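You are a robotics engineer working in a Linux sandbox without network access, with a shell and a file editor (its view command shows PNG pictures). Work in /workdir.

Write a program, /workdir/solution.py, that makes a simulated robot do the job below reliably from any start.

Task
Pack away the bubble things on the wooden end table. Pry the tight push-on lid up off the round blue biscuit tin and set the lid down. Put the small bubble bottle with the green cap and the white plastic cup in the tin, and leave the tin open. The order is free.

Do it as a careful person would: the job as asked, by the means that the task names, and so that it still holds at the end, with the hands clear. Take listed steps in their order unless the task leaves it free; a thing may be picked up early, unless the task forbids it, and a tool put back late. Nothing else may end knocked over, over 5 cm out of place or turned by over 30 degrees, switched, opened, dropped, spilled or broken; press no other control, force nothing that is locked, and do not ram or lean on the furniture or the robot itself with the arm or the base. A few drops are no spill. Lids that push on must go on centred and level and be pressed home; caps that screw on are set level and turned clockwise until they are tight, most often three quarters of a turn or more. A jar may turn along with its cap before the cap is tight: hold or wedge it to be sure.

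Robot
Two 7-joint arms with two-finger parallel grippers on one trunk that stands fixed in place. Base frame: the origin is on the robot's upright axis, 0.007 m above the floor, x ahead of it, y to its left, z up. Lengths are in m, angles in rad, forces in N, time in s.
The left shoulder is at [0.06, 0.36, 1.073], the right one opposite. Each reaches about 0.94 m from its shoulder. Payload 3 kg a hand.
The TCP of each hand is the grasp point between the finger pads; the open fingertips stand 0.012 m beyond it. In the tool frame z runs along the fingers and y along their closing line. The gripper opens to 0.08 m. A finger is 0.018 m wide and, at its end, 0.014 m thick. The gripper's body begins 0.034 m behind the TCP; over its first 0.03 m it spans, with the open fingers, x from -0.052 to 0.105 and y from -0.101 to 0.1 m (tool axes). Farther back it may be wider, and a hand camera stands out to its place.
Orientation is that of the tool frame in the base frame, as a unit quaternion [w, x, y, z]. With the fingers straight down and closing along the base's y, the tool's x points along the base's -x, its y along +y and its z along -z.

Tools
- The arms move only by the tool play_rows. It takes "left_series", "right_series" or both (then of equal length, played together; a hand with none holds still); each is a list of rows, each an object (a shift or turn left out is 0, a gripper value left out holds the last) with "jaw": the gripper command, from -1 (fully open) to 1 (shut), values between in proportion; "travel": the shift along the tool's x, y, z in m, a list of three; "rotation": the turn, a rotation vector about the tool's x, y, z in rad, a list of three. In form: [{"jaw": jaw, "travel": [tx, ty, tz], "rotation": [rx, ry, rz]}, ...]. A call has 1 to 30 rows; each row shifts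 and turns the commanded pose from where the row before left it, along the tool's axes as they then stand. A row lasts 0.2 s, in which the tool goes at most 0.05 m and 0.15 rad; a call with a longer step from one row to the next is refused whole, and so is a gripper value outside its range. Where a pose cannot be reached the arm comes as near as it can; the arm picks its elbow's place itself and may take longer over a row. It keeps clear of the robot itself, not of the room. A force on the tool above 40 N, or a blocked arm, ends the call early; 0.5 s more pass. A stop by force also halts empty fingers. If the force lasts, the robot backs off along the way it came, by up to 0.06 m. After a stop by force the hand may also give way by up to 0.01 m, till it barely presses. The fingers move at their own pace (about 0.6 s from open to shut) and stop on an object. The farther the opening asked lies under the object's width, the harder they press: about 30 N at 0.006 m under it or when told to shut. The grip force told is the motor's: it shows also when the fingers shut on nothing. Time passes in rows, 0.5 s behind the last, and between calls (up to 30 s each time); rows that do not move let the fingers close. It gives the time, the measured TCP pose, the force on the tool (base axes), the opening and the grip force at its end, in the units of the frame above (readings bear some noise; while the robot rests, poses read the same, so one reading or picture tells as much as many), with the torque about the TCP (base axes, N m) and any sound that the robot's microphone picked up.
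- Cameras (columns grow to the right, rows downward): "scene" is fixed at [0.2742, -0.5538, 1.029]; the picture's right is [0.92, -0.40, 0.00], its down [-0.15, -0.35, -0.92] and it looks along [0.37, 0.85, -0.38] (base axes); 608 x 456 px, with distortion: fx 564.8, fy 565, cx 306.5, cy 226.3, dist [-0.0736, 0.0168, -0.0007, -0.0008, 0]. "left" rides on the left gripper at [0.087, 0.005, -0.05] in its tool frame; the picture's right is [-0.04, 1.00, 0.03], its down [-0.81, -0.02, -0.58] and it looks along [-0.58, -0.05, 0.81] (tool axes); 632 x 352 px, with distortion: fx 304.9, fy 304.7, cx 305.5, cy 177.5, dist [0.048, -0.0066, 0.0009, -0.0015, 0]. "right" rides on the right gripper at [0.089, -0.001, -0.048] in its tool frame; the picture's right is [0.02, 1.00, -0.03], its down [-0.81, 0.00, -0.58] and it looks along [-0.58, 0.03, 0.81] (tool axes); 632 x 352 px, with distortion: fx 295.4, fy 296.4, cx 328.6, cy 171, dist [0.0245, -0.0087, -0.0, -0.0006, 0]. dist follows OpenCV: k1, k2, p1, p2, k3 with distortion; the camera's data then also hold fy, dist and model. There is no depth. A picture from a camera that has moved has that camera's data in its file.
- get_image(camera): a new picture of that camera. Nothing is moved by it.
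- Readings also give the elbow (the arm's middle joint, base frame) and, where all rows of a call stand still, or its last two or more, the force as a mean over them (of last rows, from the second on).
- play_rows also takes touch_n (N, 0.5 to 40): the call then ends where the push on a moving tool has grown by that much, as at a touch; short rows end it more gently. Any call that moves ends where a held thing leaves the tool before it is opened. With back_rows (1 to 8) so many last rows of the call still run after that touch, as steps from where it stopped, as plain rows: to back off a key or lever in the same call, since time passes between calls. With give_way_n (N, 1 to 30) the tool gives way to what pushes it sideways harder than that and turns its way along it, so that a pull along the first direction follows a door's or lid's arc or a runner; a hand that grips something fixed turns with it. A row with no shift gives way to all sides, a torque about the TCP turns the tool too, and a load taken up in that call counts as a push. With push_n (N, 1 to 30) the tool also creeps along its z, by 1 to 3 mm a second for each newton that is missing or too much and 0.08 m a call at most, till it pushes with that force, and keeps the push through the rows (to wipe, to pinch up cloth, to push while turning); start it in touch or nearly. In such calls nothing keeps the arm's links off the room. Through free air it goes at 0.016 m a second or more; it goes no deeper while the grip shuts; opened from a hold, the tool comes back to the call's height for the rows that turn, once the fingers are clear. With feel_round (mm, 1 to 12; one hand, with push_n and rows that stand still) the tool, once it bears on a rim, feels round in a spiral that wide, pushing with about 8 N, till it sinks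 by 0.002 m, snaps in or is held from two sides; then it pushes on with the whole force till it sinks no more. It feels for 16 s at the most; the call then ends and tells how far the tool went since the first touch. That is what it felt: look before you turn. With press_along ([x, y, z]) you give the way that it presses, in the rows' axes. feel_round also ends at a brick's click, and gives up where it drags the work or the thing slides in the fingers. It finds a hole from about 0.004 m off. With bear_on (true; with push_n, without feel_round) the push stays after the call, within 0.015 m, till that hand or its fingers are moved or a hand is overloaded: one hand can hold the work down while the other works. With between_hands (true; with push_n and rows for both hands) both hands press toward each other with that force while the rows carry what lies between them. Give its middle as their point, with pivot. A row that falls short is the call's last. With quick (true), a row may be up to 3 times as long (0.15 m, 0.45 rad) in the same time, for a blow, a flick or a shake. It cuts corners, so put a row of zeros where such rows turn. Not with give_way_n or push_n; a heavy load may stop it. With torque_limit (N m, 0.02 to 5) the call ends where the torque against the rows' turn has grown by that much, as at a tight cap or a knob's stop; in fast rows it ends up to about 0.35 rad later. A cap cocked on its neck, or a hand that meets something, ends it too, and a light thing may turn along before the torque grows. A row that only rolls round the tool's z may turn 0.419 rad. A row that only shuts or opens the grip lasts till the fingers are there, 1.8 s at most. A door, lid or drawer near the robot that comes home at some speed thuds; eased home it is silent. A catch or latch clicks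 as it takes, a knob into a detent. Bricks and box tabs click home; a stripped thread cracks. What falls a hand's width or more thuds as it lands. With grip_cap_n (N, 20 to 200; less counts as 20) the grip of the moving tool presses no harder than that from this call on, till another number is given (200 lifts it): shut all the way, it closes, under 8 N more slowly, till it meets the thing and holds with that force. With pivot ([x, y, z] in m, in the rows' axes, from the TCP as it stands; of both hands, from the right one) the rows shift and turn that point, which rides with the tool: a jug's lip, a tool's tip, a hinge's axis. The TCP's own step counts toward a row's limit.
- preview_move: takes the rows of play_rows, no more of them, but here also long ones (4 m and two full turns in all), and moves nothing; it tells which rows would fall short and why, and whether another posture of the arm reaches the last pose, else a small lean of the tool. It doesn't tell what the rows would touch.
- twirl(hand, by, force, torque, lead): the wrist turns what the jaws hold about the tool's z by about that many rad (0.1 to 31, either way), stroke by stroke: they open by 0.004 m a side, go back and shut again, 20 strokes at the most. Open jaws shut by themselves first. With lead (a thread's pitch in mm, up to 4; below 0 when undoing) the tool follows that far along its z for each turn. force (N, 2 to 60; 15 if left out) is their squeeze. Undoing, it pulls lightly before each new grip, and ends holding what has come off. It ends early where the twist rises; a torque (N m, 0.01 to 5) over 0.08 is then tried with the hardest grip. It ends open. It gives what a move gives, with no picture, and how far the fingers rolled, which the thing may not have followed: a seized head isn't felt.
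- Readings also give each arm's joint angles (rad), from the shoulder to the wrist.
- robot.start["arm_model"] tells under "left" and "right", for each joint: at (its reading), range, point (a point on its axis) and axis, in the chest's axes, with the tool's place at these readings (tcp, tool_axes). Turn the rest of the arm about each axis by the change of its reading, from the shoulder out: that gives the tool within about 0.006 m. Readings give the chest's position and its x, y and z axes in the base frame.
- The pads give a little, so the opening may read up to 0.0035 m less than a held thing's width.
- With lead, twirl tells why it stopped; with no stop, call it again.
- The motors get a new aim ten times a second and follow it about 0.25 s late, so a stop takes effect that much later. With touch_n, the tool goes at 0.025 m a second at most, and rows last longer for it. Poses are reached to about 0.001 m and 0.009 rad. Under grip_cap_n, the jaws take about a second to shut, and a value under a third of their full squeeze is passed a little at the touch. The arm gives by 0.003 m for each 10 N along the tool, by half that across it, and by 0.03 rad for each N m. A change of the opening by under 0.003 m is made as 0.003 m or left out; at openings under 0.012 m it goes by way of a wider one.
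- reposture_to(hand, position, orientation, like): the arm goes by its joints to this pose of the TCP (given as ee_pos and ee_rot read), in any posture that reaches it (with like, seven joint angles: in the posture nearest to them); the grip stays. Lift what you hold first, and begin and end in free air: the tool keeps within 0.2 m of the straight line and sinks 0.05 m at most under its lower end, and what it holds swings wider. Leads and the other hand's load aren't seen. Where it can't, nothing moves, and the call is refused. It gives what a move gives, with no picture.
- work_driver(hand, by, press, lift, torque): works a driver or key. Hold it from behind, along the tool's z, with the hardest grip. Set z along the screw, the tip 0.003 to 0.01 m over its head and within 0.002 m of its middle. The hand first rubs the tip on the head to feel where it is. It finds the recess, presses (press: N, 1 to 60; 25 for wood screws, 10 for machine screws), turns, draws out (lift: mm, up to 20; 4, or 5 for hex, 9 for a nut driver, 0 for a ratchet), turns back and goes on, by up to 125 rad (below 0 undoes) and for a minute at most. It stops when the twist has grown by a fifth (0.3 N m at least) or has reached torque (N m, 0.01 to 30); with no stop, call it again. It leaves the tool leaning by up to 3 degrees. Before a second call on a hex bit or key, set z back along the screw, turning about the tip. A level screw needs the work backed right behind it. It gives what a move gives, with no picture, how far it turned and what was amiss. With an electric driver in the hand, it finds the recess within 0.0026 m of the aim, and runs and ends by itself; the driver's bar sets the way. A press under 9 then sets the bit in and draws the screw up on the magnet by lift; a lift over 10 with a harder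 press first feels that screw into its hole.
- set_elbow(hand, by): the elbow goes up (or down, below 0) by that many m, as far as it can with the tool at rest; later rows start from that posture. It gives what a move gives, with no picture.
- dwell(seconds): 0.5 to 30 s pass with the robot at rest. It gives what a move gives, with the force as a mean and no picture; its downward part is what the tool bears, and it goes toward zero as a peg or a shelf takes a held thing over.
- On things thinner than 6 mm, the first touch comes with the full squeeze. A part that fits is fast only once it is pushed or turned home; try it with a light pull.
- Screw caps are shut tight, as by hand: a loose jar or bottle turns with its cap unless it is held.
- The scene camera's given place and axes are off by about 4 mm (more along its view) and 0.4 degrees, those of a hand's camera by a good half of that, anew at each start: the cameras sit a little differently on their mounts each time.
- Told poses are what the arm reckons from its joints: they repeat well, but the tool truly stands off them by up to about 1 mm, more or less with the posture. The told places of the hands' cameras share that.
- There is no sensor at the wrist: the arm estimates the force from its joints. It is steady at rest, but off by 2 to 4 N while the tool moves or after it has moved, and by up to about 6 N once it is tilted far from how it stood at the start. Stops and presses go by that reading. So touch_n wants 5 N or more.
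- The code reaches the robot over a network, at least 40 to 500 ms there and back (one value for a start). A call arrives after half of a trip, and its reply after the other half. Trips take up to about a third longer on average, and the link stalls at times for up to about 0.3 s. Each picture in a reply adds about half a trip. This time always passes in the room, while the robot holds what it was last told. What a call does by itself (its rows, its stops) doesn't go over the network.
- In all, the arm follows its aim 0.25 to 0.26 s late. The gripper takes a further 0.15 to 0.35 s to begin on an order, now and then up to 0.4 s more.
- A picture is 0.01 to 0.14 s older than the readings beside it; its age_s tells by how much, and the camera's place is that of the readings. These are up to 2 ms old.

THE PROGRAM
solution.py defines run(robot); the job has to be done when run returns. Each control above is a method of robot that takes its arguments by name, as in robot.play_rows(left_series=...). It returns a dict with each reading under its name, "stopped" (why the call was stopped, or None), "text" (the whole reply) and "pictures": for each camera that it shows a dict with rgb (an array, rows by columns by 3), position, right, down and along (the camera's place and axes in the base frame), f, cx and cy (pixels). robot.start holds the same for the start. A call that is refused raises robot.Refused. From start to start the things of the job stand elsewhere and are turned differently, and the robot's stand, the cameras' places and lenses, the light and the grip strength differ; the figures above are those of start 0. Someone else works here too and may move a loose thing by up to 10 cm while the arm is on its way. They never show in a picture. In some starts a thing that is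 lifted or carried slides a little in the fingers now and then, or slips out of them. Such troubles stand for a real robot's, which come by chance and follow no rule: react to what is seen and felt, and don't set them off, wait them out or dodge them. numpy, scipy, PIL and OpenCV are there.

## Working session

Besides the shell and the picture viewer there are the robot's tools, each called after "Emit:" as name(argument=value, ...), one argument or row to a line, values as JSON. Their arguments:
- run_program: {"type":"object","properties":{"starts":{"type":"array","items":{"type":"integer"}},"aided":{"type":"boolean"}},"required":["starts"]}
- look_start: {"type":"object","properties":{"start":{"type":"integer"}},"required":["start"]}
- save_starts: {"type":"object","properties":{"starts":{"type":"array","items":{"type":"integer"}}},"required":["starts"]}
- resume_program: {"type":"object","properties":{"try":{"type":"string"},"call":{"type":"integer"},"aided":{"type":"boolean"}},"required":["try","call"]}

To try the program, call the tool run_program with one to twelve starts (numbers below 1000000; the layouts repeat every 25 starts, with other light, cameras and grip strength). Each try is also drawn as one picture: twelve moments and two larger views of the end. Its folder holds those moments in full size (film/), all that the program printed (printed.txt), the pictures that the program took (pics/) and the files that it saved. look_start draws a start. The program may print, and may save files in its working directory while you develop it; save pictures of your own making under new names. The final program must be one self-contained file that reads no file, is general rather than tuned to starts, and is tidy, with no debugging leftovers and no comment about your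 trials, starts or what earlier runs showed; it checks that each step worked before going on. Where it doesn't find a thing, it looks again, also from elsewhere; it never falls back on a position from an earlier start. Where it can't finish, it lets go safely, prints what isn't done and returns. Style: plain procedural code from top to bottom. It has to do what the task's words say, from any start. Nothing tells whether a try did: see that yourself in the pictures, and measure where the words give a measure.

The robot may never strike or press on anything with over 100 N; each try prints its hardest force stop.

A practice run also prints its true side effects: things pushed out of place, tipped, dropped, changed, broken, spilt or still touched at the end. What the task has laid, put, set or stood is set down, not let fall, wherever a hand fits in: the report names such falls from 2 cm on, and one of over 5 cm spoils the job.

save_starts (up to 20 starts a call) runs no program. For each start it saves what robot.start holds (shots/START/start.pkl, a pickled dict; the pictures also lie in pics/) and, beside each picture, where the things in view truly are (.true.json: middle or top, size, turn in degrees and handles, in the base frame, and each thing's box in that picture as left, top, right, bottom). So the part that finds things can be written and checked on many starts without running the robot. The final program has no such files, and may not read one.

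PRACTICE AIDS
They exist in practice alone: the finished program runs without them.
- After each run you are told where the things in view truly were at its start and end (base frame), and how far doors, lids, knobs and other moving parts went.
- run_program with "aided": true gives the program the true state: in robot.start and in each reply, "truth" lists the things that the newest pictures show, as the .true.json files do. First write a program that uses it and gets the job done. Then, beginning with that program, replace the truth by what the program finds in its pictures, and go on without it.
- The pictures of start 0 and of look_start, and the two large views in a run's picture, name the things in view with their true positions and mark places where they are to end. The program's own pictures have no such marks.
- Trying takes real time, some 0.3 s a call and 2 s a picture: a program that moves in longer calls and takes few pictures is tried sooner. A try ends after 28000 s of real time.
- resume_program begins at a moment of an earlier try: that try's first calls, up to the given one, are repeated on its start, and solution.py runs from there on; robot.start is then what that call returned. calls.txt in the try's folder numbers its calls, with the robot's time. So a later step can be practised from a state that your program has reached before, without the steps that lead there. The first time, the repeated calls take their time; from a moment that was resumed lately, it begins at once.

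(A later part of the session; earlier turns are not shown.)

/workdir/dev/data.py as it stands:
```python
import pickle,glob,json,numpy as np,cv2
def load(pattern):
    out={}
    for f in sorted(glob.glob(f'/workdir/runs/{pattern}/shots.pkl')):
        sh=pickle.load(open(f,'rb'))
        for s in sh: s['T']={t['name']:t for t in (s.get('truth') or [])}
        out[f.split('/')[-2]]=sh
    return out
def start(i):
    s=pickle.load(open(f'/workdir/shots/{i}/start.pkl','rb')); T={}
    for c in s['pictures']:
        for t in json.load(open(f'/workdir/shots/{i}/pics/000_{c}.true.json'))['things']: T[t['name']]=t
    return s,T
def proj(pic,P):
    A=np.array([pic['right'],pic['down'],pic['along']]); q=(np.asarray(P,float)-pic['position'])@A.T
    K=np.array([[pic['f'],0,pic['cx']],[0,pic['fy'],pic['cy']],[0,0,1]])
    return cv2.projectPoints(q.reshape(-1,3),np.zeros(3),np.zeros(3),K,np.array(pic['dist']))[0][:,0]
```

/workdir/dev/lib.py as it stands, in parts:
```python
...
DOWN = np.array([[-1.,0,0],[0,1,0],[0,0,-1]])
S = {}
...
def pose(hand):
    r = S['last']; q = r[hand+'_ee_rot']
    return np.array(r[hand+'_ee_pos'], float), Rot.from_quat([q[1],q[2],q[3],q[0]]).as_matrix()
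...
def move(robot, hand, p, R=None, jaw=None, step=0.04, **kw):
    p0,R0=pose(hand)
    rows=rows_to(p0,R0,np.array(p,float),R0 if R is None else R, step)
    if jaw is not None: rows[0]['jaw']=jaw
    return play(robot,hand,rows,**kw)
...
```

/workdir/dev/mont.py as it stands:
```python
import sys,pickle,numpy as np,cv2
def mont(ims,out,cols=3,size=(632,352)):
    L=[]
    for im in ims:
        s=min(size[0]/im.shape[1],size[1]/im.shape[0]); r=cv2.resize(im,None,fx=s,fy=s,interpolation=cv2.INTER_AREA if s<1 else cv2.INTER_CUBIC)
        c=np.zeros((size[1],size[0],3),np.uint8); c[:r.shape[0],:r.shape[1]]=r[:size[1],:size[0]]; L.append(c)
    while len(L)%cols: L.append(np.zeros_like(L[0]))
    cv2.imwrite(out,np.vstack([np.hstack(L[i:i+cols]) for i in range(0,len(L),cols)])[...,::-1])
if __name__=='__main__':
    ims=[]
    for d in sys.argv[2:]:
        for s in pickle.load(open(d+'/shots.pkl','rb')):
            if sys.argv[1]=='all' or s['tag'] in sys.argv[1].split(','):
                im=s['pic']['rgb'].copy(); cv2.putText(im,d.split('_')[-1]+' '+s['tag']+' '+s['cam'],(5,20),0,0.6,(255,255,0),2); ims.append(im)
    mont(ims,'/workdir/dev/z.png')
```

```bash
cd /workdir && python3 - <<'E'
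import pickle,json
s=pickle.load(open('shots/0/start.pkl','rb'))
for k,v in s.items():
    if k=='pictures':
        for c,p in v.items(): print(c,{a:(b if a!='rgb' else b.shape) for a,b in p.items()})
    else: print(k, v if k!='text' else v[:600])
print(open('shots/0/pics/000_scene.true.json').read()[:3500])
E
cat dev/t2.py dev/t3.py dev/t4.py; nproc
```

```text
stopped None
text clock: 0.0
left_ee_pos: [0.5316, 0.3922, 0.8256]
left_ee_rot: [0.0, 0.0, 1.0, 0.0]
left_contact_force: [0.0, 0.0, 0.0]
left_wrist_torque: [0.0, 0.0, 0.0]
left_width: 0.08
left_grip_force: 0.0
left_joint angles: [0.016, 0.265, -0.075, 2.487, 0.052, 0.389, -0.105]
left_elbow: [0.2222, 0.364, 1.356]
right_ee_pos: [0.6152, -0.1528, 0.8972]
right_ee_rot: [0.0, 0.0, 1.0, 0.0]
right_contact_force: [0.0, 0.0, 0.0]
right_wrist_torque: [0.0, 0.0, 0.0]
right_width: 0.08
right_grip_force: 0.1
right_joint angles: [0.284, 0.365, 0.075, 2.059, -0.04, 0.717, 0.384]
right_elbow: [0.2397, -0.301, 1.3388]
chest 
clock 0.0
left_ee_pos [0.5316, 0.3922, 0.8256]
left_ee_rot [0.0, 0.0, 1.0, 0.0]
left_contact_force [0.0, 0.0, 0.0]
left_wrist_torque [0.0, 0.0, 0.0]
left_width 0.08
left_grip_force 0.0
left_joint angles [0.016, 0.265, -0.075, 2.487, 0.052, 0.389, -0.105]
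left_elbow [0.2222, 0.364, 1.356]
right_ee_pos [0.6152, -0.1528, 0.8972]
right_ee_rot [0.0, 0.0, 1.0, 0.0]
right_contact_force [0.0, 0.0, 0.0]
right_wrist_torque [0.0, 0.0, 0.0]
right_width 0.08
right_grip_force 0.1
right_joint angles [0.284, 0.365, 0.075, 2.059, -0.04, 0.717, 0.384]
right_elbow [0.2397, -0.301, 1.3388]
chest position [-0.0002, 0.0, 1.0728]
chest axes [[1.0, 0.0, 0.0], [0.0, 1.0, 0.0], [0.0, 0.0, 1.0]]
scene {'position': array([ 0.2742, -0.5538,  1.029 ]), 'right': array([ 0.917 , -0.3988,  0.    ]), 'down': array([-0.1526, -0.351 , -0.9239]), 'along': array([ 0.3685,  0.8472, -0.3827]), 'f': 564.8, 'cx': 306.5, 'cy': 226.3, 'fy': 565.0, 'dist': array([-0.0736,  0.0168, -0.0007, -0.0008,  0.    ]), 'model': 'radial', 'age_s': 0.125, 'rgb': (456, 608, 3)}
right {'position': array([ 0.5274, -0.1536,  0.9455]), 'right': array([-0.0177,  0.9994,  0.0291]), 'down': array([ 0.8127, -0.0026,  0.5827]), 'along': array([ 0.5824,  0.0338, -0.8122]), 'f': 295.4, 'cx': 328.6, 'cy': 171.0, 'fy': 296.4, 'dist': array([ 0.0245, -0.0087, -0.    , -0.0006,  0.    ]), 'model': 'radial', 'age_s': 0.094, 'rgb': (352, 632, 3)}
left {'position': array([0.4445, 0.3966, 0.8758]), 'right': array([ 0.0424,  0.9987, -0.0292]), 'down': array([ 0.8144, -0.0176,  0.58  ]), 'along': array([ 0.5787, -0.0483, -0.8141]), 'f': 304.9, 'cx': 305.5, 'cy': 177.5, 'fy': 304.7, 'dist': array([ 0.048 , -0.0066,  0.0009, -0.0015,  0.    ]), 'model': 'radial', 'age_s': 0.119, 'rgb': (352, 632, 3)}
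arm_model {'left': {'at': [0.01588, 0.26564, -0.07575, 2.48657, 0.05271, 0.38973, -0.10542], 'range': [[-2.86234, 2.86234], [-1.72788, 1.72788], [-2.86234, 2.86234], [0.10472, 3.03687], [-2.86234, 2.86234], [-0.57596, 3.12414], [-3.64774, 2.07694]], 'point': [[0.06, 0.36, 0.0], [0.06, 0.36, 0.0], [0.1429, 0.3587, 0.3049], [0.2224, 0.3637, 0.2833], [0.444, 0.3828, -0.0404], [0.444, 0.3828, -0.0404], [0.5316, 0.3921, -0.1473]], 'axis': [[0.0, 0.0, -1.0], [0.0159, 0.9999, 0.0], [-0.2625, 0.0042, -0.9649], [-0.0572, 0.9982, 0.0199], [-0.3785, -0.0401, 0.9247], [-0.1059, 0.9944, -0.0002], [-0.0007, 0.0001, 1.0]], 'slides': [False, False, False, False, False, False, False], 'tcp': [0.5316, 0.3921, -0.2473], 'tool_axes': [[-1.0, -0.0006, -0.0007], [-0.0006, 1.0, -0.0001], [0.0007, -0.0001, -1.0]]}, 'right': {'at': [0.28449, 0.36512, 0.07453, 2.05931, -0.03997, 0.7182, 0.38397], 'range': [[-2.86234, 2.86234], [-1.72788, 1.72788], [-2.86234, 2.86234], [0.10472, 3.03687], [-2.86234, 2.86234], [-0.57596, 3.12414], [-3.64774, 2.07694]], 'point': [[0.06, -0.36, 0.0], [0.06, -0.36, 0.0], [0.1683, -0.3283, 0.2952], [0.2403, -0.3009, 0.2658], [0.5334, -0.1858, 0.031], [0.5334, -0.1858, 0.031], [0.615, -0.1528, -0.0759]], 'axis': [[0.0, 0.0, 1.0], [-0.2807, 0.9598, 0.0], [0.3427, 0.1002, 0.9341], [-0.3467, 0.9376, 0.0266], [0.6102, 0.247, -0.7527], [-0.3749, 0.9271, 0.0003], [0.0003, 0.0004, -1.0]], 'slides': [False, False, False, False, False, False, False], 'tcp': [0.6151, -0.1527, -0.1759], 'tool_axes': [[-1.0, -0.0004, -0.0003], [-0.0004, 1.0, 0.0004], [0.0003, 0.0004, -1.0]]}}
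{"time_s": 0.0, "things": [{"name": "biscuit tin", "centre": [0.641, 0.21, 0.565], "size": [0.196, 0.196, 0.085], "yaw": -40.0, "tilt": 0, "foot_top_z": [0.523, 0.608], "box": [264, 279, 380, 339]}, {"name": "bubble bottle", "centre": [0.579, 0.061, 0.591], "size": [0.056, 0.056, 0.136], "yaw": -77.0, "tilt": 0, "foot_top_z": [0.523, 0.659], "box": [309, 299, 349, 376]}, {"name": "plastic cup", "centre": [0.65, -0.053, 0.568], "size": [0.068, 0.066, 0.09], "yaw": -81.0, "tilt": 0, "foot_top_z": [0.523, 0.613], "box": [389, 328, 443, 411]}, {"name": "lid", "centre": [0.641, 0.21, 0.611], "size": [0.202, 0.202, 0.034], "yaw": -40.0, "tilt": 0, "foot_top_z": [0.594, 0.628], "handles": [[0.641, 0.21, 0.623]], "box": [263, 240, 383, 301]}, {"name": "bubble bottle cap", "centre": [0.579, 0.061, 0.651], "size": [0.043, 0.042, 0.024], "yaw": -77.0, "tilt": 0, "foot_top_z": [0.639, 0.663], "box": [313, 274, 344, 305]}]}
import sys,time; sys.path.insert(0,'/workdir/dev')
from data import *; from see import *
np.set_printoptions(precision=1,suppress=True,linewidth=200)
def foot(T,n): t=T[n]; return np.array([*t['centre'][:2],t['foot_top_z'][0]])
for k,sh in load('00[567]*').items():
    t0=time.time()
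    use=[s for s in sh if s['tag'] in('park','over')][:3]; T={}
    for s in use: T.update(s['T'])
    V=[make_view(s['pic']) for s in use]; H=[v for v,s in zip(V,use) if s['cam']!='scene']
    tin=find('shut tin',V,grid(np.array([.65,0,.52]),(.35,.7,.12),.03),UP,.03,.015)
    tin=polish('shut tin',H,tin['foot'],UP,.004,0); c=tin['foot']
    o=f"{k[4:]:8} tin {1000*(c-foot(T,'biscuit tin'))}"
    ty=np.radians(T['biscuit tin']['yaw']+7); tc=foot(T,'biscuit tin')+0.05*level(ty)
    tb=find('table',V,*combined(grid(c,(.2,.2,0),.015),level(np.radians(np.arange(0,180,3)))),.02,(.008,.008,0),(.03,.03,0))
    o+=f" table {1000*(tb['foot']-tc)[:2]} {(np.degrees(np.arctan2(tb['axis'][1],tb['axis'][0])-ty)+90)%180-90:.1f} {tb['score']:.2f} {tb['total']:.2f}"
    for n,key in(('cup','plastic cup'),('bottle','bubble bottle')):
        f=find(n,V,grid(tb['foot'],(.36,.36,0),.008),UP,.008,(.004,.004,0))
        o+=f" {n} {1000*(f['foot']-foot(T,key))[:2]} {f['score']:.2f} {f['total']:.2f}"
    print(o,'%.1fs'%(time.time()-t0))
import sys,time; sys.path.insert(0,'/workdir/dev')
from data import *; from see import *
np.set_printoptions(precision=1,suppress=True,linewidth=220)
def foot(T,n): t=T[n]; return np.array([*t['centre'][:2],t['foot_top_z'][0]])
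KEY={'cup':'plastic cup','bottle':'bubble bottle','tin':'biscuit tin','lid':'lid','shut tin':'biscuit tin'}
R={}
def rec(tag,f,T,n): R.setdefault(tag,[]).append([*(1000*(f['foot']-foot(T,KEY[n]))),np.degrees(np.arccos(f['axis'][2])),100*f['score']])
for k,sh in load('00[67]*').items():
    for i,s in enumerate(sh):
        T=s['T']; V=[make_view(s['pic'])]; p=np.array(s['state'].get(s['cam']+'_ee_pos',[0,0,0]))
        near=min((n for n in('cup','bottle') if KEY[n] in T),key=lambda n:np.linalg.norm(foot(T,KEY[n])[:2]-p[:2]),default=None)
        if s['tag']=='lid_above':
            c=foot(T,'biscuit tin')
            rec('lid_above xy',find('shut tin',V,grid(c+[.003,.002,0],(.12,.12,0),.006),UP,.006,(.004,.004,0)),T,'tin')
            rec('lid_above xyz',polish('shut tin',V,c+[.003,.002,.003],UP,.004,0),T,'tin')
            rec('lid_above lid5',polish('lid',V,foot(T,'lid')+[.003,.002,.003],UP,.004,(.05,.05,0)),T,'lid')
        if s['tag'] in('above','high','held'):
            c=foot(T,KEY[near])
            rec(s['tag']+' '+near,find(near,V,grid(c+[.003,.002,0],(.12,.12,0),.005),UP,.005,(.003,.003,0)),T,near)
        if s['tag']=='carry':
            c=foot(T,KEY[near])
            if T[KEY[near]]['tilt']<5: rec('carry '+near,polish(near,V,c+[.003,.002,.003],UP,.005,(.08,.08,0)),T,near)
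            c=foot(T,'biscuit tin'); rec('carry tin',find('tin',V,grid(c+[.003,.002,0],(.12,.12,0),.006),UP,.006,(.004,.004,0)),T,'tin')
        if s['tag'] in('end','over2') and s['cam']!='scene':
            V.append(make_view(sh[i+1]['pic'])); c=foot(T,'biscuit tin')
            rec('open tin',find('tin',V,grid(c+[.003,.002,0],(.12,.12,0),.01),UP,.01,(.005,.005,0)),T,'tin')
            rec('open tin as shut',polish('shut tin',V,c,UP,(.005,.005,0),0),T,'tin')
            rec('open tin as lid',polish('lid',V,c+[0,0,.071],UP,(.005,.005,0),0),T,'tin')
            if 'lid' in T: rec('lid down',find('lid',V,grid(c,(.3,.3,0),.015),UP,.015,(.008,.008,0)),T,'lid')
            if s['tag']=='end':
                for n in('cup','bottle'):
                    rec('end '+n,find(n,V,grid(c+[0,0,.004],(.36,.36,0),.008),UP,.008,(.004,.004,0)),T,n)
for t,v in R.items():
    v=np.array(v); print(f'{t:17} n={len(v)} mean',v[:,:4].mean(0),'maxabs',abs(v[:,:4]).max(0),'score',np.percentile(v[:,4],[0,10,50,100]))
import sys,time; sys.path.insert(0,'/workdir/dev')
from data import *; from see import *; from mont import mont
np.set_printoptions(precision=1,suppress=True,linewidth=220)
def foot(T,n): t=T[n]; return np.array([*t['centre'][:2],t['foot_top_z'][0]])
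KEY={'cup':'plastic cup','bottle':'bubble bottle'}; ims=[]
for k,sh in load('007*').items():
    o=k[4:]
    for i,s in enumerate(sh):
        if s['tag'] in('above','held'):
            T=s['T']; V=[make_view(s['pic'])]; p=np.array(s['state'][s['cam']+'_ee_pos']); q=s['state'][s['cam']+'_ee_rot']; R=Rotation.from_quat([*q[1:],q[0]]).as_matrix()
            n=min(KEY,key=lambda n:np.linalg.norm(foot(T,KEY[n])[:2]-p[:2])); c=foot(T,KEY[n])
            f=find(n,V,grid(c+[.003,.002,0],(.12,.12,0),.005),UP,.005,(.003,.003,0))
            o+=f" | {s['tag'][0]}{s['cam'][0]} {n[0]} {(1000*(f['foot']-c)@R)[:2]} {f['score']:.2f}"
            if k=='007_start16' and n=='cup': ims.append(s['pic']['rgb'])
    print(o)
# sofa: tangent rays in scene pictures, in the table frame
np.set_printoptions(precision=3)
for i,pxs in((10,[(528,290),(545,222),(516,338)]),(1,[(545,290),(565,215),(537,338)]),(0,[(522,270),(540,192),(513,305)])):
    s,T=start(i); p=s['pictures']['scene']; ty=np.radians(T['biscuit tin']['yaw']+7); tc=foot(T,'biscuit tin')+0.05*level(ty); A=np.array([level(ty),level(ty+np.pi/2),UP])
    for u in pxs:
        d=p['along']+p['right']*(u[0]-p['cx'])/p['f']+p['down']*(u[1]-p['cy'])/p['f']; e=A@(p['position']-tc); d=A@d
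        print(i,u,[e+d*(y-e[1])/d[1] for y in(0,0.15,0.3)])
mont(ims,'dev/z.png')
2
```

View /workdir/start0/pics/000_scene.png

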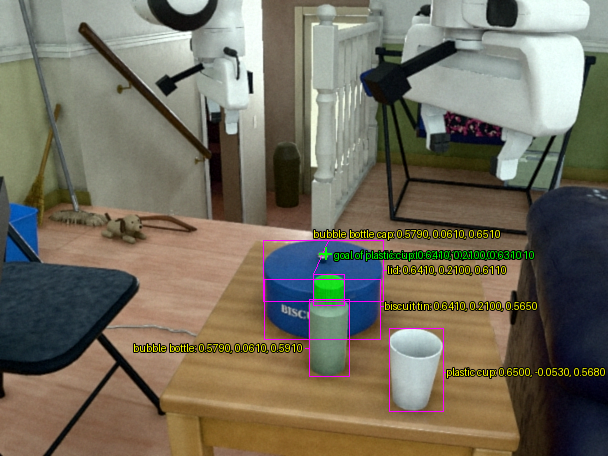

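```bash
cd /workdir && cat > dev/prev.py <<'E'
SHOULDER={'left':np.array([0.06,0.36,1.073]),'right':np.array([0.06,-0.36,1.073])}
def axes(yaw,tilt): return Rot.from_euler('ZY',[yaw,-tilt]).as_matrix()@DOWN
def heading(hand,p): d=np.asarray(p)[:2]-SHOULDER[hand][:2]; return np.arctan2(d[1],d[0])
def ang(hand):
    p,R=pose(hand); yaw=np.arctan2(-R[0,1],R[1,1]); return np.r_[p,yaw,np.arctan2(R[:2,2]@[np.cos(yaw),np.sin(yaw)],-R[2,2])]
def rows(path):
    out=[]
    for a,b in zip(path[:-1],path[1:]):
        A,B=axes(*a[3:]),axes(*b[3:])
        out.append({'travel':(A.T@(b[:3]-a[:3])).tolist(),'rotation':Rot.from_matrix(A.T@B).as_rotvec().tolist()})
    return out
def run(robot):
    import time
    S['last']=robot.start; rng=np.random.default_rng(int(abs(robot.start['left_ee_pos'][1])*1e4)); log=[]
    move(robot,'right',[0.40,-0.42,1.0],axes(0.5,0)); move(robot,'left',[0.40,0.42,1.0],axes(-0.5,0))
    shown=0
    for i in range(150):
        hand=['left','right'][i%2]; sg=1 if hand=='left' else -1
        d=rng.uniform(0.35,0.85); a=-sg*rng.uniform(-0.2,0.8); p=np.r_[SHOULDER[hand][:2]+d*np.array([np.cos(a),np.sin(a)]),0.53+rng.choice([0.03,0.08,0.13])]
        g=np.r_[p,a+rng.uniform(-2.3,2.3),np.radians(rng.uniform(-55,60))]
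        up=g.copy(); up[2]=0.78
        path=np.vstack([np.linspace(ang(hand),up,9),g])
        r=robot.preview_move(**{hand+'_series':rows(path)})
        log.append((hand,g,{k:v for k,v in r.items() if k!='pictures'}))
    pickle.dump(log,open('prev.pkl','wb'))
    print(log[0]); print(log[1])
E
cat dev/lib.py dev/prev.py > solution.py
```

```text
(no output)
```

Emit:
run_program(
  starts=[0,2,3,4],
  aided=true,
)

```text
start 0: the program ran to its end; ended at 34 s after 152 calls; force stops 0; side effects: none; picture: runs/008_start0/film.png
truly, at the start (base frame, m): biscuit tin middle [0.641, 0.21, 0.565], turned -40.0 degrees; bubble bottle middle [0.579, 0.061, 0.591], turned -77.0 degrees; plastic cup middle [0.65, -0.053, 0.568], turned -81.0 degrees; lid middle [0.641, 0.21, 0.611], turned -40.0 degrees; bubble bottle cap middle [0.579, 0.061, 0.651], turned -77.0 degrees
truly, at the end (base frame, m): biscuit tin middle [0.641, 0.21, 0.565], turned -40.0 degrees; bubble bottle middle [0.579, 0.061, 0.591], turned -77.0 degrees; plastic cup middle [0.65, -0.053, 0.568], turned -81.0 degrees
('left', array([ 0.77710934,  0.19441285,  0.66      , -0.03411612,  0.85718574]), {'stopped': None, 'text': 'every row is in reach', 'every row is in reach': '', 'truth': [{'name': 'biscuit tin', 'centre': [0.641, 0.21, 0.565], 'size': [0.196, 0.196, 0.085], 'yaw': -40.0, 'tilt': 0, 'foot_top_z': [0.523, 0.608]}, {'name': 'bubble bottle', 'centre': [0.579, 0.061, 0.591], 'size': [0.056, 0.056, 0.136], 'yaw': -77.0, 'tilt': 0, 'foot_top_z': [0.523, 0.659]}, {'name': 'plastic cup', 'centre': [0.65, -0.053, 0.568], 'size': [0.068, 0.066, 0.09], 'yaw': -81.0, 'tilt': 0, 'foot_top_z': [0.523, 0.613]}]})
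('right', array([ 0.65276425,  0.0255463 ,  0.61      , -0.05227248, -0.6368541 ]), {'stopped': None, 'text': 'right hand would fall short: row 8, 9 (row 8: the arm is stretched; short by 0.022 m and 0.035 rad; no clear posture reaches the last pose from here)', 'right hand would fall short': 'row 8, 9 (row 8: the arm is stretched; short by 0.022 m and 0.035 rad; no clear posture reaches the last pose from here)', 'truth': [{'name': 'biscuit tin', 'centre': [0.641, 0.21, 0.565], 'size': [0.196, 0.196, 0.085], 'yaw': -40.0, 'tilt': 0, 'foot_top_z': [0.523, 0.608]}, {'name': 'bubble bottle', 'centre': [0.579, 0.061, 0.591], 'size': [0.056, 0.056, 0.136], 'yaw': -77.0, 'tilt': 0, 'foot_top_z': [0.523, 0.659]}, {'name': 'plastic cup', 'centre': [0.65, -0.053, 0.568], 'size': [0.068, 0.066, 0.09], 'yaw': -81.0, 'tilt': 0, 'foot_top_z': [0.523, 0.613]}]})

start 2: the program ran to its end; ended at 38 s after 152 calls; force stops 0; side effects: none; picture: runs/008_start2/film.png
truly, at the start (base frame, m): biscuit tin middle [0.604, 0.137, 0.575], turned -44.0 degrees; bubble bottle middle [0.554, -0.023, 0.6], turned 172.0 degrees; plastic cup middle [0.645, -0.119, 0.578], turned -94.0 degrees; bubble bottle cap middle [0.554, -0.023, 0.66], turned 172.0 degrees; lid middle [0.604, 0.137, 0.62], turned -44.0 degrees
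truly, at the end (base frame, m): biscuit tin middle [0.604, 0.137, 0.575], turned -44.0 degrees; bubble bottle middle [0.554, -0.023, 0.6], turned 172.0 degrees; plastic cup middle [0.645, -0.119, 0.578], turned -94.0 degrees
('left', array([ 0.71724259, -0.17583572,  0.66      , -1.42148918,  0.76118417]), {'stopped': None, 'text': 'left hand would fall short: row 9 (row 9: joint 2 at its end (1 is at the shoulder); short by 0.029 m and 0.0 rad; no clear posture reaches the last pose from here)', 'left hand would fall short': 'row 9 (row 9: joint 2 at its end (1 is at the shoulder); short by 0.029 m and 0.0 rad; no clear posture reaches the last pose from here)', 'truth': [{'name': 'biscuit tin', 'centre': [0.604, 0.137, 0.575], 'size': [0.196, 0.196, 0.085], 'yaw': -44.0, 'tilt': 0, 'foot_top_z': [0.532, 0.617]}, {'name': 'bubble bottle', 'centre': [0.554, -0.023, 0.6], 'size': [0.056, 0.056, 0.136], 'yaw': 172.0, 'tilt': 0, 'foot_top_z': [0.532, 0.668]}, {'name': 'plastic cup', 'centre': [0.645, -0.119, 0.578], 'size': [0.068, 0.066, 0.09], 'yaw': -94.0, 'tilt': 0, 'foot_top_z': [0.532, 0.623]}]})
('right', array([ 0.6036029 ,  0.15839842,  0.61      ,  2.17475616, -0.64239762]), {'stopped': None, 'text': 'right hand would fall short: row 9 (row 9: the arm is stretched; short by 0.085 m and 0.0 rad; no clear posture reaches the last pose from here)', 'right hand would fall short': 'row 9 (row 9: the arm is stretched; short by 0.085 m and 0.0 rad; no clear posture reaches the last pose from here)', 'truth': [{'name': 'biscuit tin', 'centre': [0.604, 0.137, 0.575], 'size': [0.196, 0.196, 0.085], 'yaw': -44.0, 'tilt': 0, 'foot_top_z': [0.532, 0.617]}, {'name': 'bubble bottle', 'centre': [0.554, -0.023, 0.6], 'size': [0.056, 0.056, 0.136], 'yaw': 172.0, 'tilt': 0, 'foot_top_z':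 [0.532, 0.668]}, {'name': 'plastic cup', 'centre': [0.645, -0.119, 0.578], 'size': [0.068, 0.066, 0.09], 'yaw': -94.0, 'tilt': 0, 'foot_top_z': [0.532, 0.623]}]})

start 3: the program ran to its end; ended at 14 s after 152 calls; force stops 0; side effects: none; picture: runs/008_start3/film.png
truly, at the start (base frame, m): biscuit tin middle [0.575, 0.191, 0.569], turned -41.0 degrees; bubble bottle middle [0.784, 0.047, 0.595], turned 103.0 degrees; plastic cup middle [0.634, -0.075, 0.572], turned -145.0 degrees; lid middle [0.575, 0.191, 0.615], turned -41.0 degrees; bubble bottle cap middle [0.784, 0.047, 0.655], turned 103.0 degrees
truly, at the end (base frame, m): biscuit tin middle [0.575, 0.191, 0.569], turned -41.0 degrees; bubble bottle middle [0.784, 0.047, 0.595], turned 103.0 degrees; plastic cup middle [0.634, -0.075, 0.572], turned -145.0 degrees
('left', array([ 0.72747287,  0.16411819,  0.66      , -0.39588403, -0.94790593]), {'stopped': None, 'text': 'left hand would fall short: row 7, 8, 9 (row 7: the arm is stretched; short by 0.018 m and 0.035 rad; no clear posture reaches the last pose from here)', 'left hand would fall short': 'row 7, 8, 9 (row 7: the arm is stretched; short by 0.018 m and 0.035 rad; no clear posture reaches the last pose from here)', 'truth': [{'name': 'biscuit tin', 'centre': [0.575, 0.191, 0.569], 'size': [0.196, 0.196, 0.085], 'yaw': -41.0, 'tilt': 0, 'foot_top_z': [0.527, 0.612]}, {'name': 'bubble bottle', 'centre': [0.784, 0.047, 0.595], 'size': [0.056, 0.056, 0.136], 'yaw': 103.0, 'tilt': 0, 'foot_top_z': [0.527, 0.663]}, {'name': 'plastic cup', 'centre': [0.634, -0.075, 0.572], 'size': [0.068, 0.066, 0.09], 'yaw': -145.0, 'tilt': 0, 'foot_top_z': [0.527, 0.617]}]})
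('right', array([0.61131769, 0.18240716, 0.66      , 0.65096484, 0.84356127]), {'stopped': None, 'text': 'every row is in reach', 'every row is in reach': '', 'truth': [{'name': 'biscuit tin', 'centre': [0.575, 0.191, 0.569], 'size': [0.196, 0.196, 0.085], 'yaw': -41.0, 'tilt': 0, 'foot_top_z': [0.527, 0.612]}, {'name': 'bubble bottle', 'centre': [0.784, 0.047, 0.595], 'size': [0.056, 0.056, 0.136], 'yaw': 103.0, 'tilt': 0, 'foot_top_z': [0.527, 0.663]}, {'name': 'plastic cup', 'centre': [0.634, -0.075, 0.572], 'size': [0.068, 0.066, 0.09], 'yaw': -145.0, 'tilt': 0, 'foot_top_z': [0.527, 0.617]}]})

start 4: the program ran to its end; ended at 65 s after 152 calls; force stops 0; side effects: none; picture: runs/008_start4/film.png
truly, at the start (base frame, m): biscuit tin middle [0.615, 0.166, 0.565], turned -47.0 degrees; bubble bottle middle [0.66, 0.007, 0.591], turned -106.0 degrees; plastic cup middle [0.585, -0.028, 0.568], turned 50.0 degrees; bubble bottle cap middle [0.66, 0.007, 0.651], turned -106.0 degrees; lid middle [0.615, 0.166, 0.611], turned -47.0 degrees
truly, at the end (base frame, m): biscuit tin middle [0.615, 0.166, 0.565], turned -47.0 degrees; bubble bottle middle [0.66, 0.007, 0.591], turned -106.0 degrees; plastic cup middle [0.585, -0.028, 0.568], turned 50.0 degrees
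('left', array([ 0.81500128,  0.09946154,  0.61      , -1.03673133,  0.92147179]), {'stopped': None, 'text': 'every row is in reach', 'every row is in reach': '', 'truth': [{'name': 'biscuit tin', 'centre': [0.615, 0.166, 0.565], 'size': [0.196, 0.196, 0.085], 'yaw': -47.0, 'tilt': 0, 'foot_top_z': [0.523, 0.608]}, {'name': 'bubble bottle', 'centre': [0.66, 0.007, 0.591], 'size': [0.056, 0.056, 0.136], 'yaw': -106.0, 'tilt': 0, 'foot_top_z': [0.523, 0.659]}, {'name': 'plastic cup', 'centre': [0.585, -0.028, 0.568], 'size': [0.068, 0.066, 0.09], 'yaw': 50.0, 'tilt': 0, 'foot_top_z': [0.523, 0.613]}]})
('right', array([ 0.74046565, -0.25584013,  0.66      , -1.68936858,  0.79409897]), {'stopped': None, 'text': 'every row is in reach', 'every row is in reach': '', 'truth': [{'name': 'biscuit tin', 'centre': [0.615, 0.166, 0.565], 'size': [0.196, 0.196, 0.085], 'yaw': -47.0, 'tilt': 0, 'foot_top_z': [0.523, 0.608]}, {'name': 'bubble bottle', 'centre': [0.66, 0.007, 0.591], 'size': [0.056, 0.056, 0.136], 'yaw': -106.0, 'tilt': 0, 'foot_top_z': [0.523, 0.659]}, {'name': 'plastic cup', 'centre': [0.585, -0.028, 0.568], 'size': [0.068, 0.066, 0.09], 'yaw': 50.0, 'tilt': 0, 'foot_top_z': [0.523, 0.613]}]})
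```

```bash
cd /workdir && cat > dev/t5.py <<'E'
import pickle,glob,numpy as np,re,collections
from scipy.spatial.transform import Rotation as Rot
import matplotlib; matplotlib.use('Agg')
E
python3 -c "import matplotlib" ; cat > dev/t5.py <<'E'
import pickle,glob,numpy as np,re,collections
from scipy.spatial.transform import Rotation as Rot
SH={'left':np.array([0.06,0.36,1.073]),'right':np.array([0.06,-0.36,1.073])}
DOWN=np.diag([-1.,1,-1]); D=collections.defaultdict(list)
for f in glob.glob('runs/008*/prev.pkl'):
    for hand,g,r in pickle.load(open(f,'rb')):
        R=Rot.from_euler('ZY',[g[3],-g[4]]).as_matrix()@DOWN; z=R[:,2]
        v=g[:3]-0.207*z-SH[hand]; a=v@z; b=np.linalg.norm(v-a*z); st=np.hypot(a,b-0.088)
        d=g[:2]-SH[hand][:2]; hd=np.arctan2(d[1],d[0]); dy=(g[3]-hd)*(1 if hand=='left' else -1)
        bend=np.degrees(np.arccos(a/np.linalg.norm(v)))
        m=re.search(r'row \d+: (.*?)[;(]',r['text']); why=m.group(1) if m else r['text']
        D[why].append((st,dy,np.degrees(g[4]),np.degrees(g[4])*np.cos(dy),bend,np.linalg.norm(v),np.linalg.norm(d)))
np.set_printoptions(precision=2,suppress=True,linewidth=200)
for w,v in D.items():
    v=np.array(v); print(w,len(v)); print(' min',v.min(0),'\n max',v.max(0))
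    if 'every' not in w:
        for x in v[v[:,0]<0.70]: print('    ',x)
v=np.array(D['every row is in reach']); print(np.sort(v[:,0])[-25:]); print(np.sort(v[:,4])[:25])
E
python3 dev/t5.py
```

```text
every row is in reach 462
 min [  0.34  -2.3  -54.55 -50.76  11.86   0.39   0.35] 
 max [  0.72   2.29  59.97  54.09 113.14   0.8    0.82]
the arm is stretched 91
 min [  0.72  -2.29 -54.69 -53.98  49.21   0.81   0.63] 
 max [  0.92   2.12  57.4   24.23 125.39   1.     0.85]
joint 2 at its end  22
 min [  0.72  -2.22 -54.82 -18.16  11.32   0.79   0.68] 
 max [ 0.78  2.22 56.5  50.   87.15  0.84  0.85]
joint 7 at its end  5
 min [  0.75   1.93 -10.3  -28.08  65.62   0.83   0.73] 
 max [  0.79   2.27  44.77   6.67 105.75   0.87   0.83]
joint 2, 5 at its end  4
 min [ 0.48  0.11 50.44 50.12  8.83  0.5   0.48] 
 max [ 0.6   0.29 58.51 57.79 20.73  0.61  0.7 ]
     [ 0.54  0.29 55.51 53.2  20.73  0.56  0.56]
     [ 0.6   0.16 58.51 57.79 10.39  0.61  0.7 ]
     [ 0.48  0.16 54.15 53.42 18.51  0.5   0.48]
     [ 0.58  0.11 50.44 50.12  8.83  0.59  0.65]
joint 5 at its end  2
 min [ 0.45 -0.03 38.93 38.91  1.77  0.45  0.41] 
 max [ 0.54  0.03 56.91 56.89  7.26  0.54  0.59]
     [ 0.45 -0.03 38.93 38.91  1.77  0.45  0.41]
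     [ 0.54  0.03 56.91 56.89  7.26  0.54  0.59]
the arm would meet the robot's body 5
 min [  0.36   0.38  46.83 -33.27  24.19   0.41   0.4 ] 
 max [  0.61   2.21  55.73  46.1  101.76   0.7    0.49]
     [  0.61   2.21  55.73 -33.27 101.76   0.7    0.45]
     [ 0.48  1.22 46.83 16.   65.61  0.56  0.49]
     [ 0.49  1.55 52.56  0.91 78.94  0.58  0.4 ]
     [ 0.4   0.38 49.6  46.1  24.19  0.42  0.46]
     [ 0.36  0.69 48.82 37.79 42.52  0.41  0.41]
joint 2, 7 at its end  7
 min [  0.64   1.55  21.35 -34.66  81.47   0.73   0.48] 
 max [  0.76   2.26  58.79   0.92 104.64   0.85   0.7 ]
     [  0.64   2.2   58.79 -34.66 104.64   0.73   0.48]
     [ 0.65  1.63 57.44 -3.53 86.96  0.74  0.58]
     [ 0.69  1.55 54.43  0.92 82.55  0.77  0.65]
joint 5, 7 at its end  2
 min [ 0.42  0.18 53.7  52.81 13.47  0.43  0.49] 
 max [ 0.58  0.27 58.39 56.32 17.77  0.6   0.66]
     [ 0.58  0.27 58.39 56.32 17.77  0.6   0.66]
     [ 0.42  0.18 53.7  52.81 13.47  0.43  0.49]
[0.7  0.7  0.7  0.7  0.7  0.7  0.7  0.71 0.71 0.71 0.71 0.71 0.71 0.71 0.71 0.71 0.71 0.71 0.72 0.72 0.72 0.72 0.72 0.72 0.72]
[11.86 12.2  16.27 16.34 18.1  19.26 19.33 19.65 20.33 21.27 22.52 22.65 22.65 22.97 23.71 25.15 25.59 25.79 26.09 26.36 26.4  26.59 27.38 27.56 28.39]Traceback (most recent call last):
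  File "<string>", line 1, in <module>
    import matplotlib
ModuleNotFoundError: No module named 'matplotlib'
```

```bash
cd /workdir && python3 dev/mont.py park,over,lid_above,lid_carry,end runs/007_start12 runs/007_start7 && python3 -c "
import cv2;i=cv2.imread('/workdir/dev/z.png');print(i.shape)"
```

```text
(1760, 1896, 3)
```

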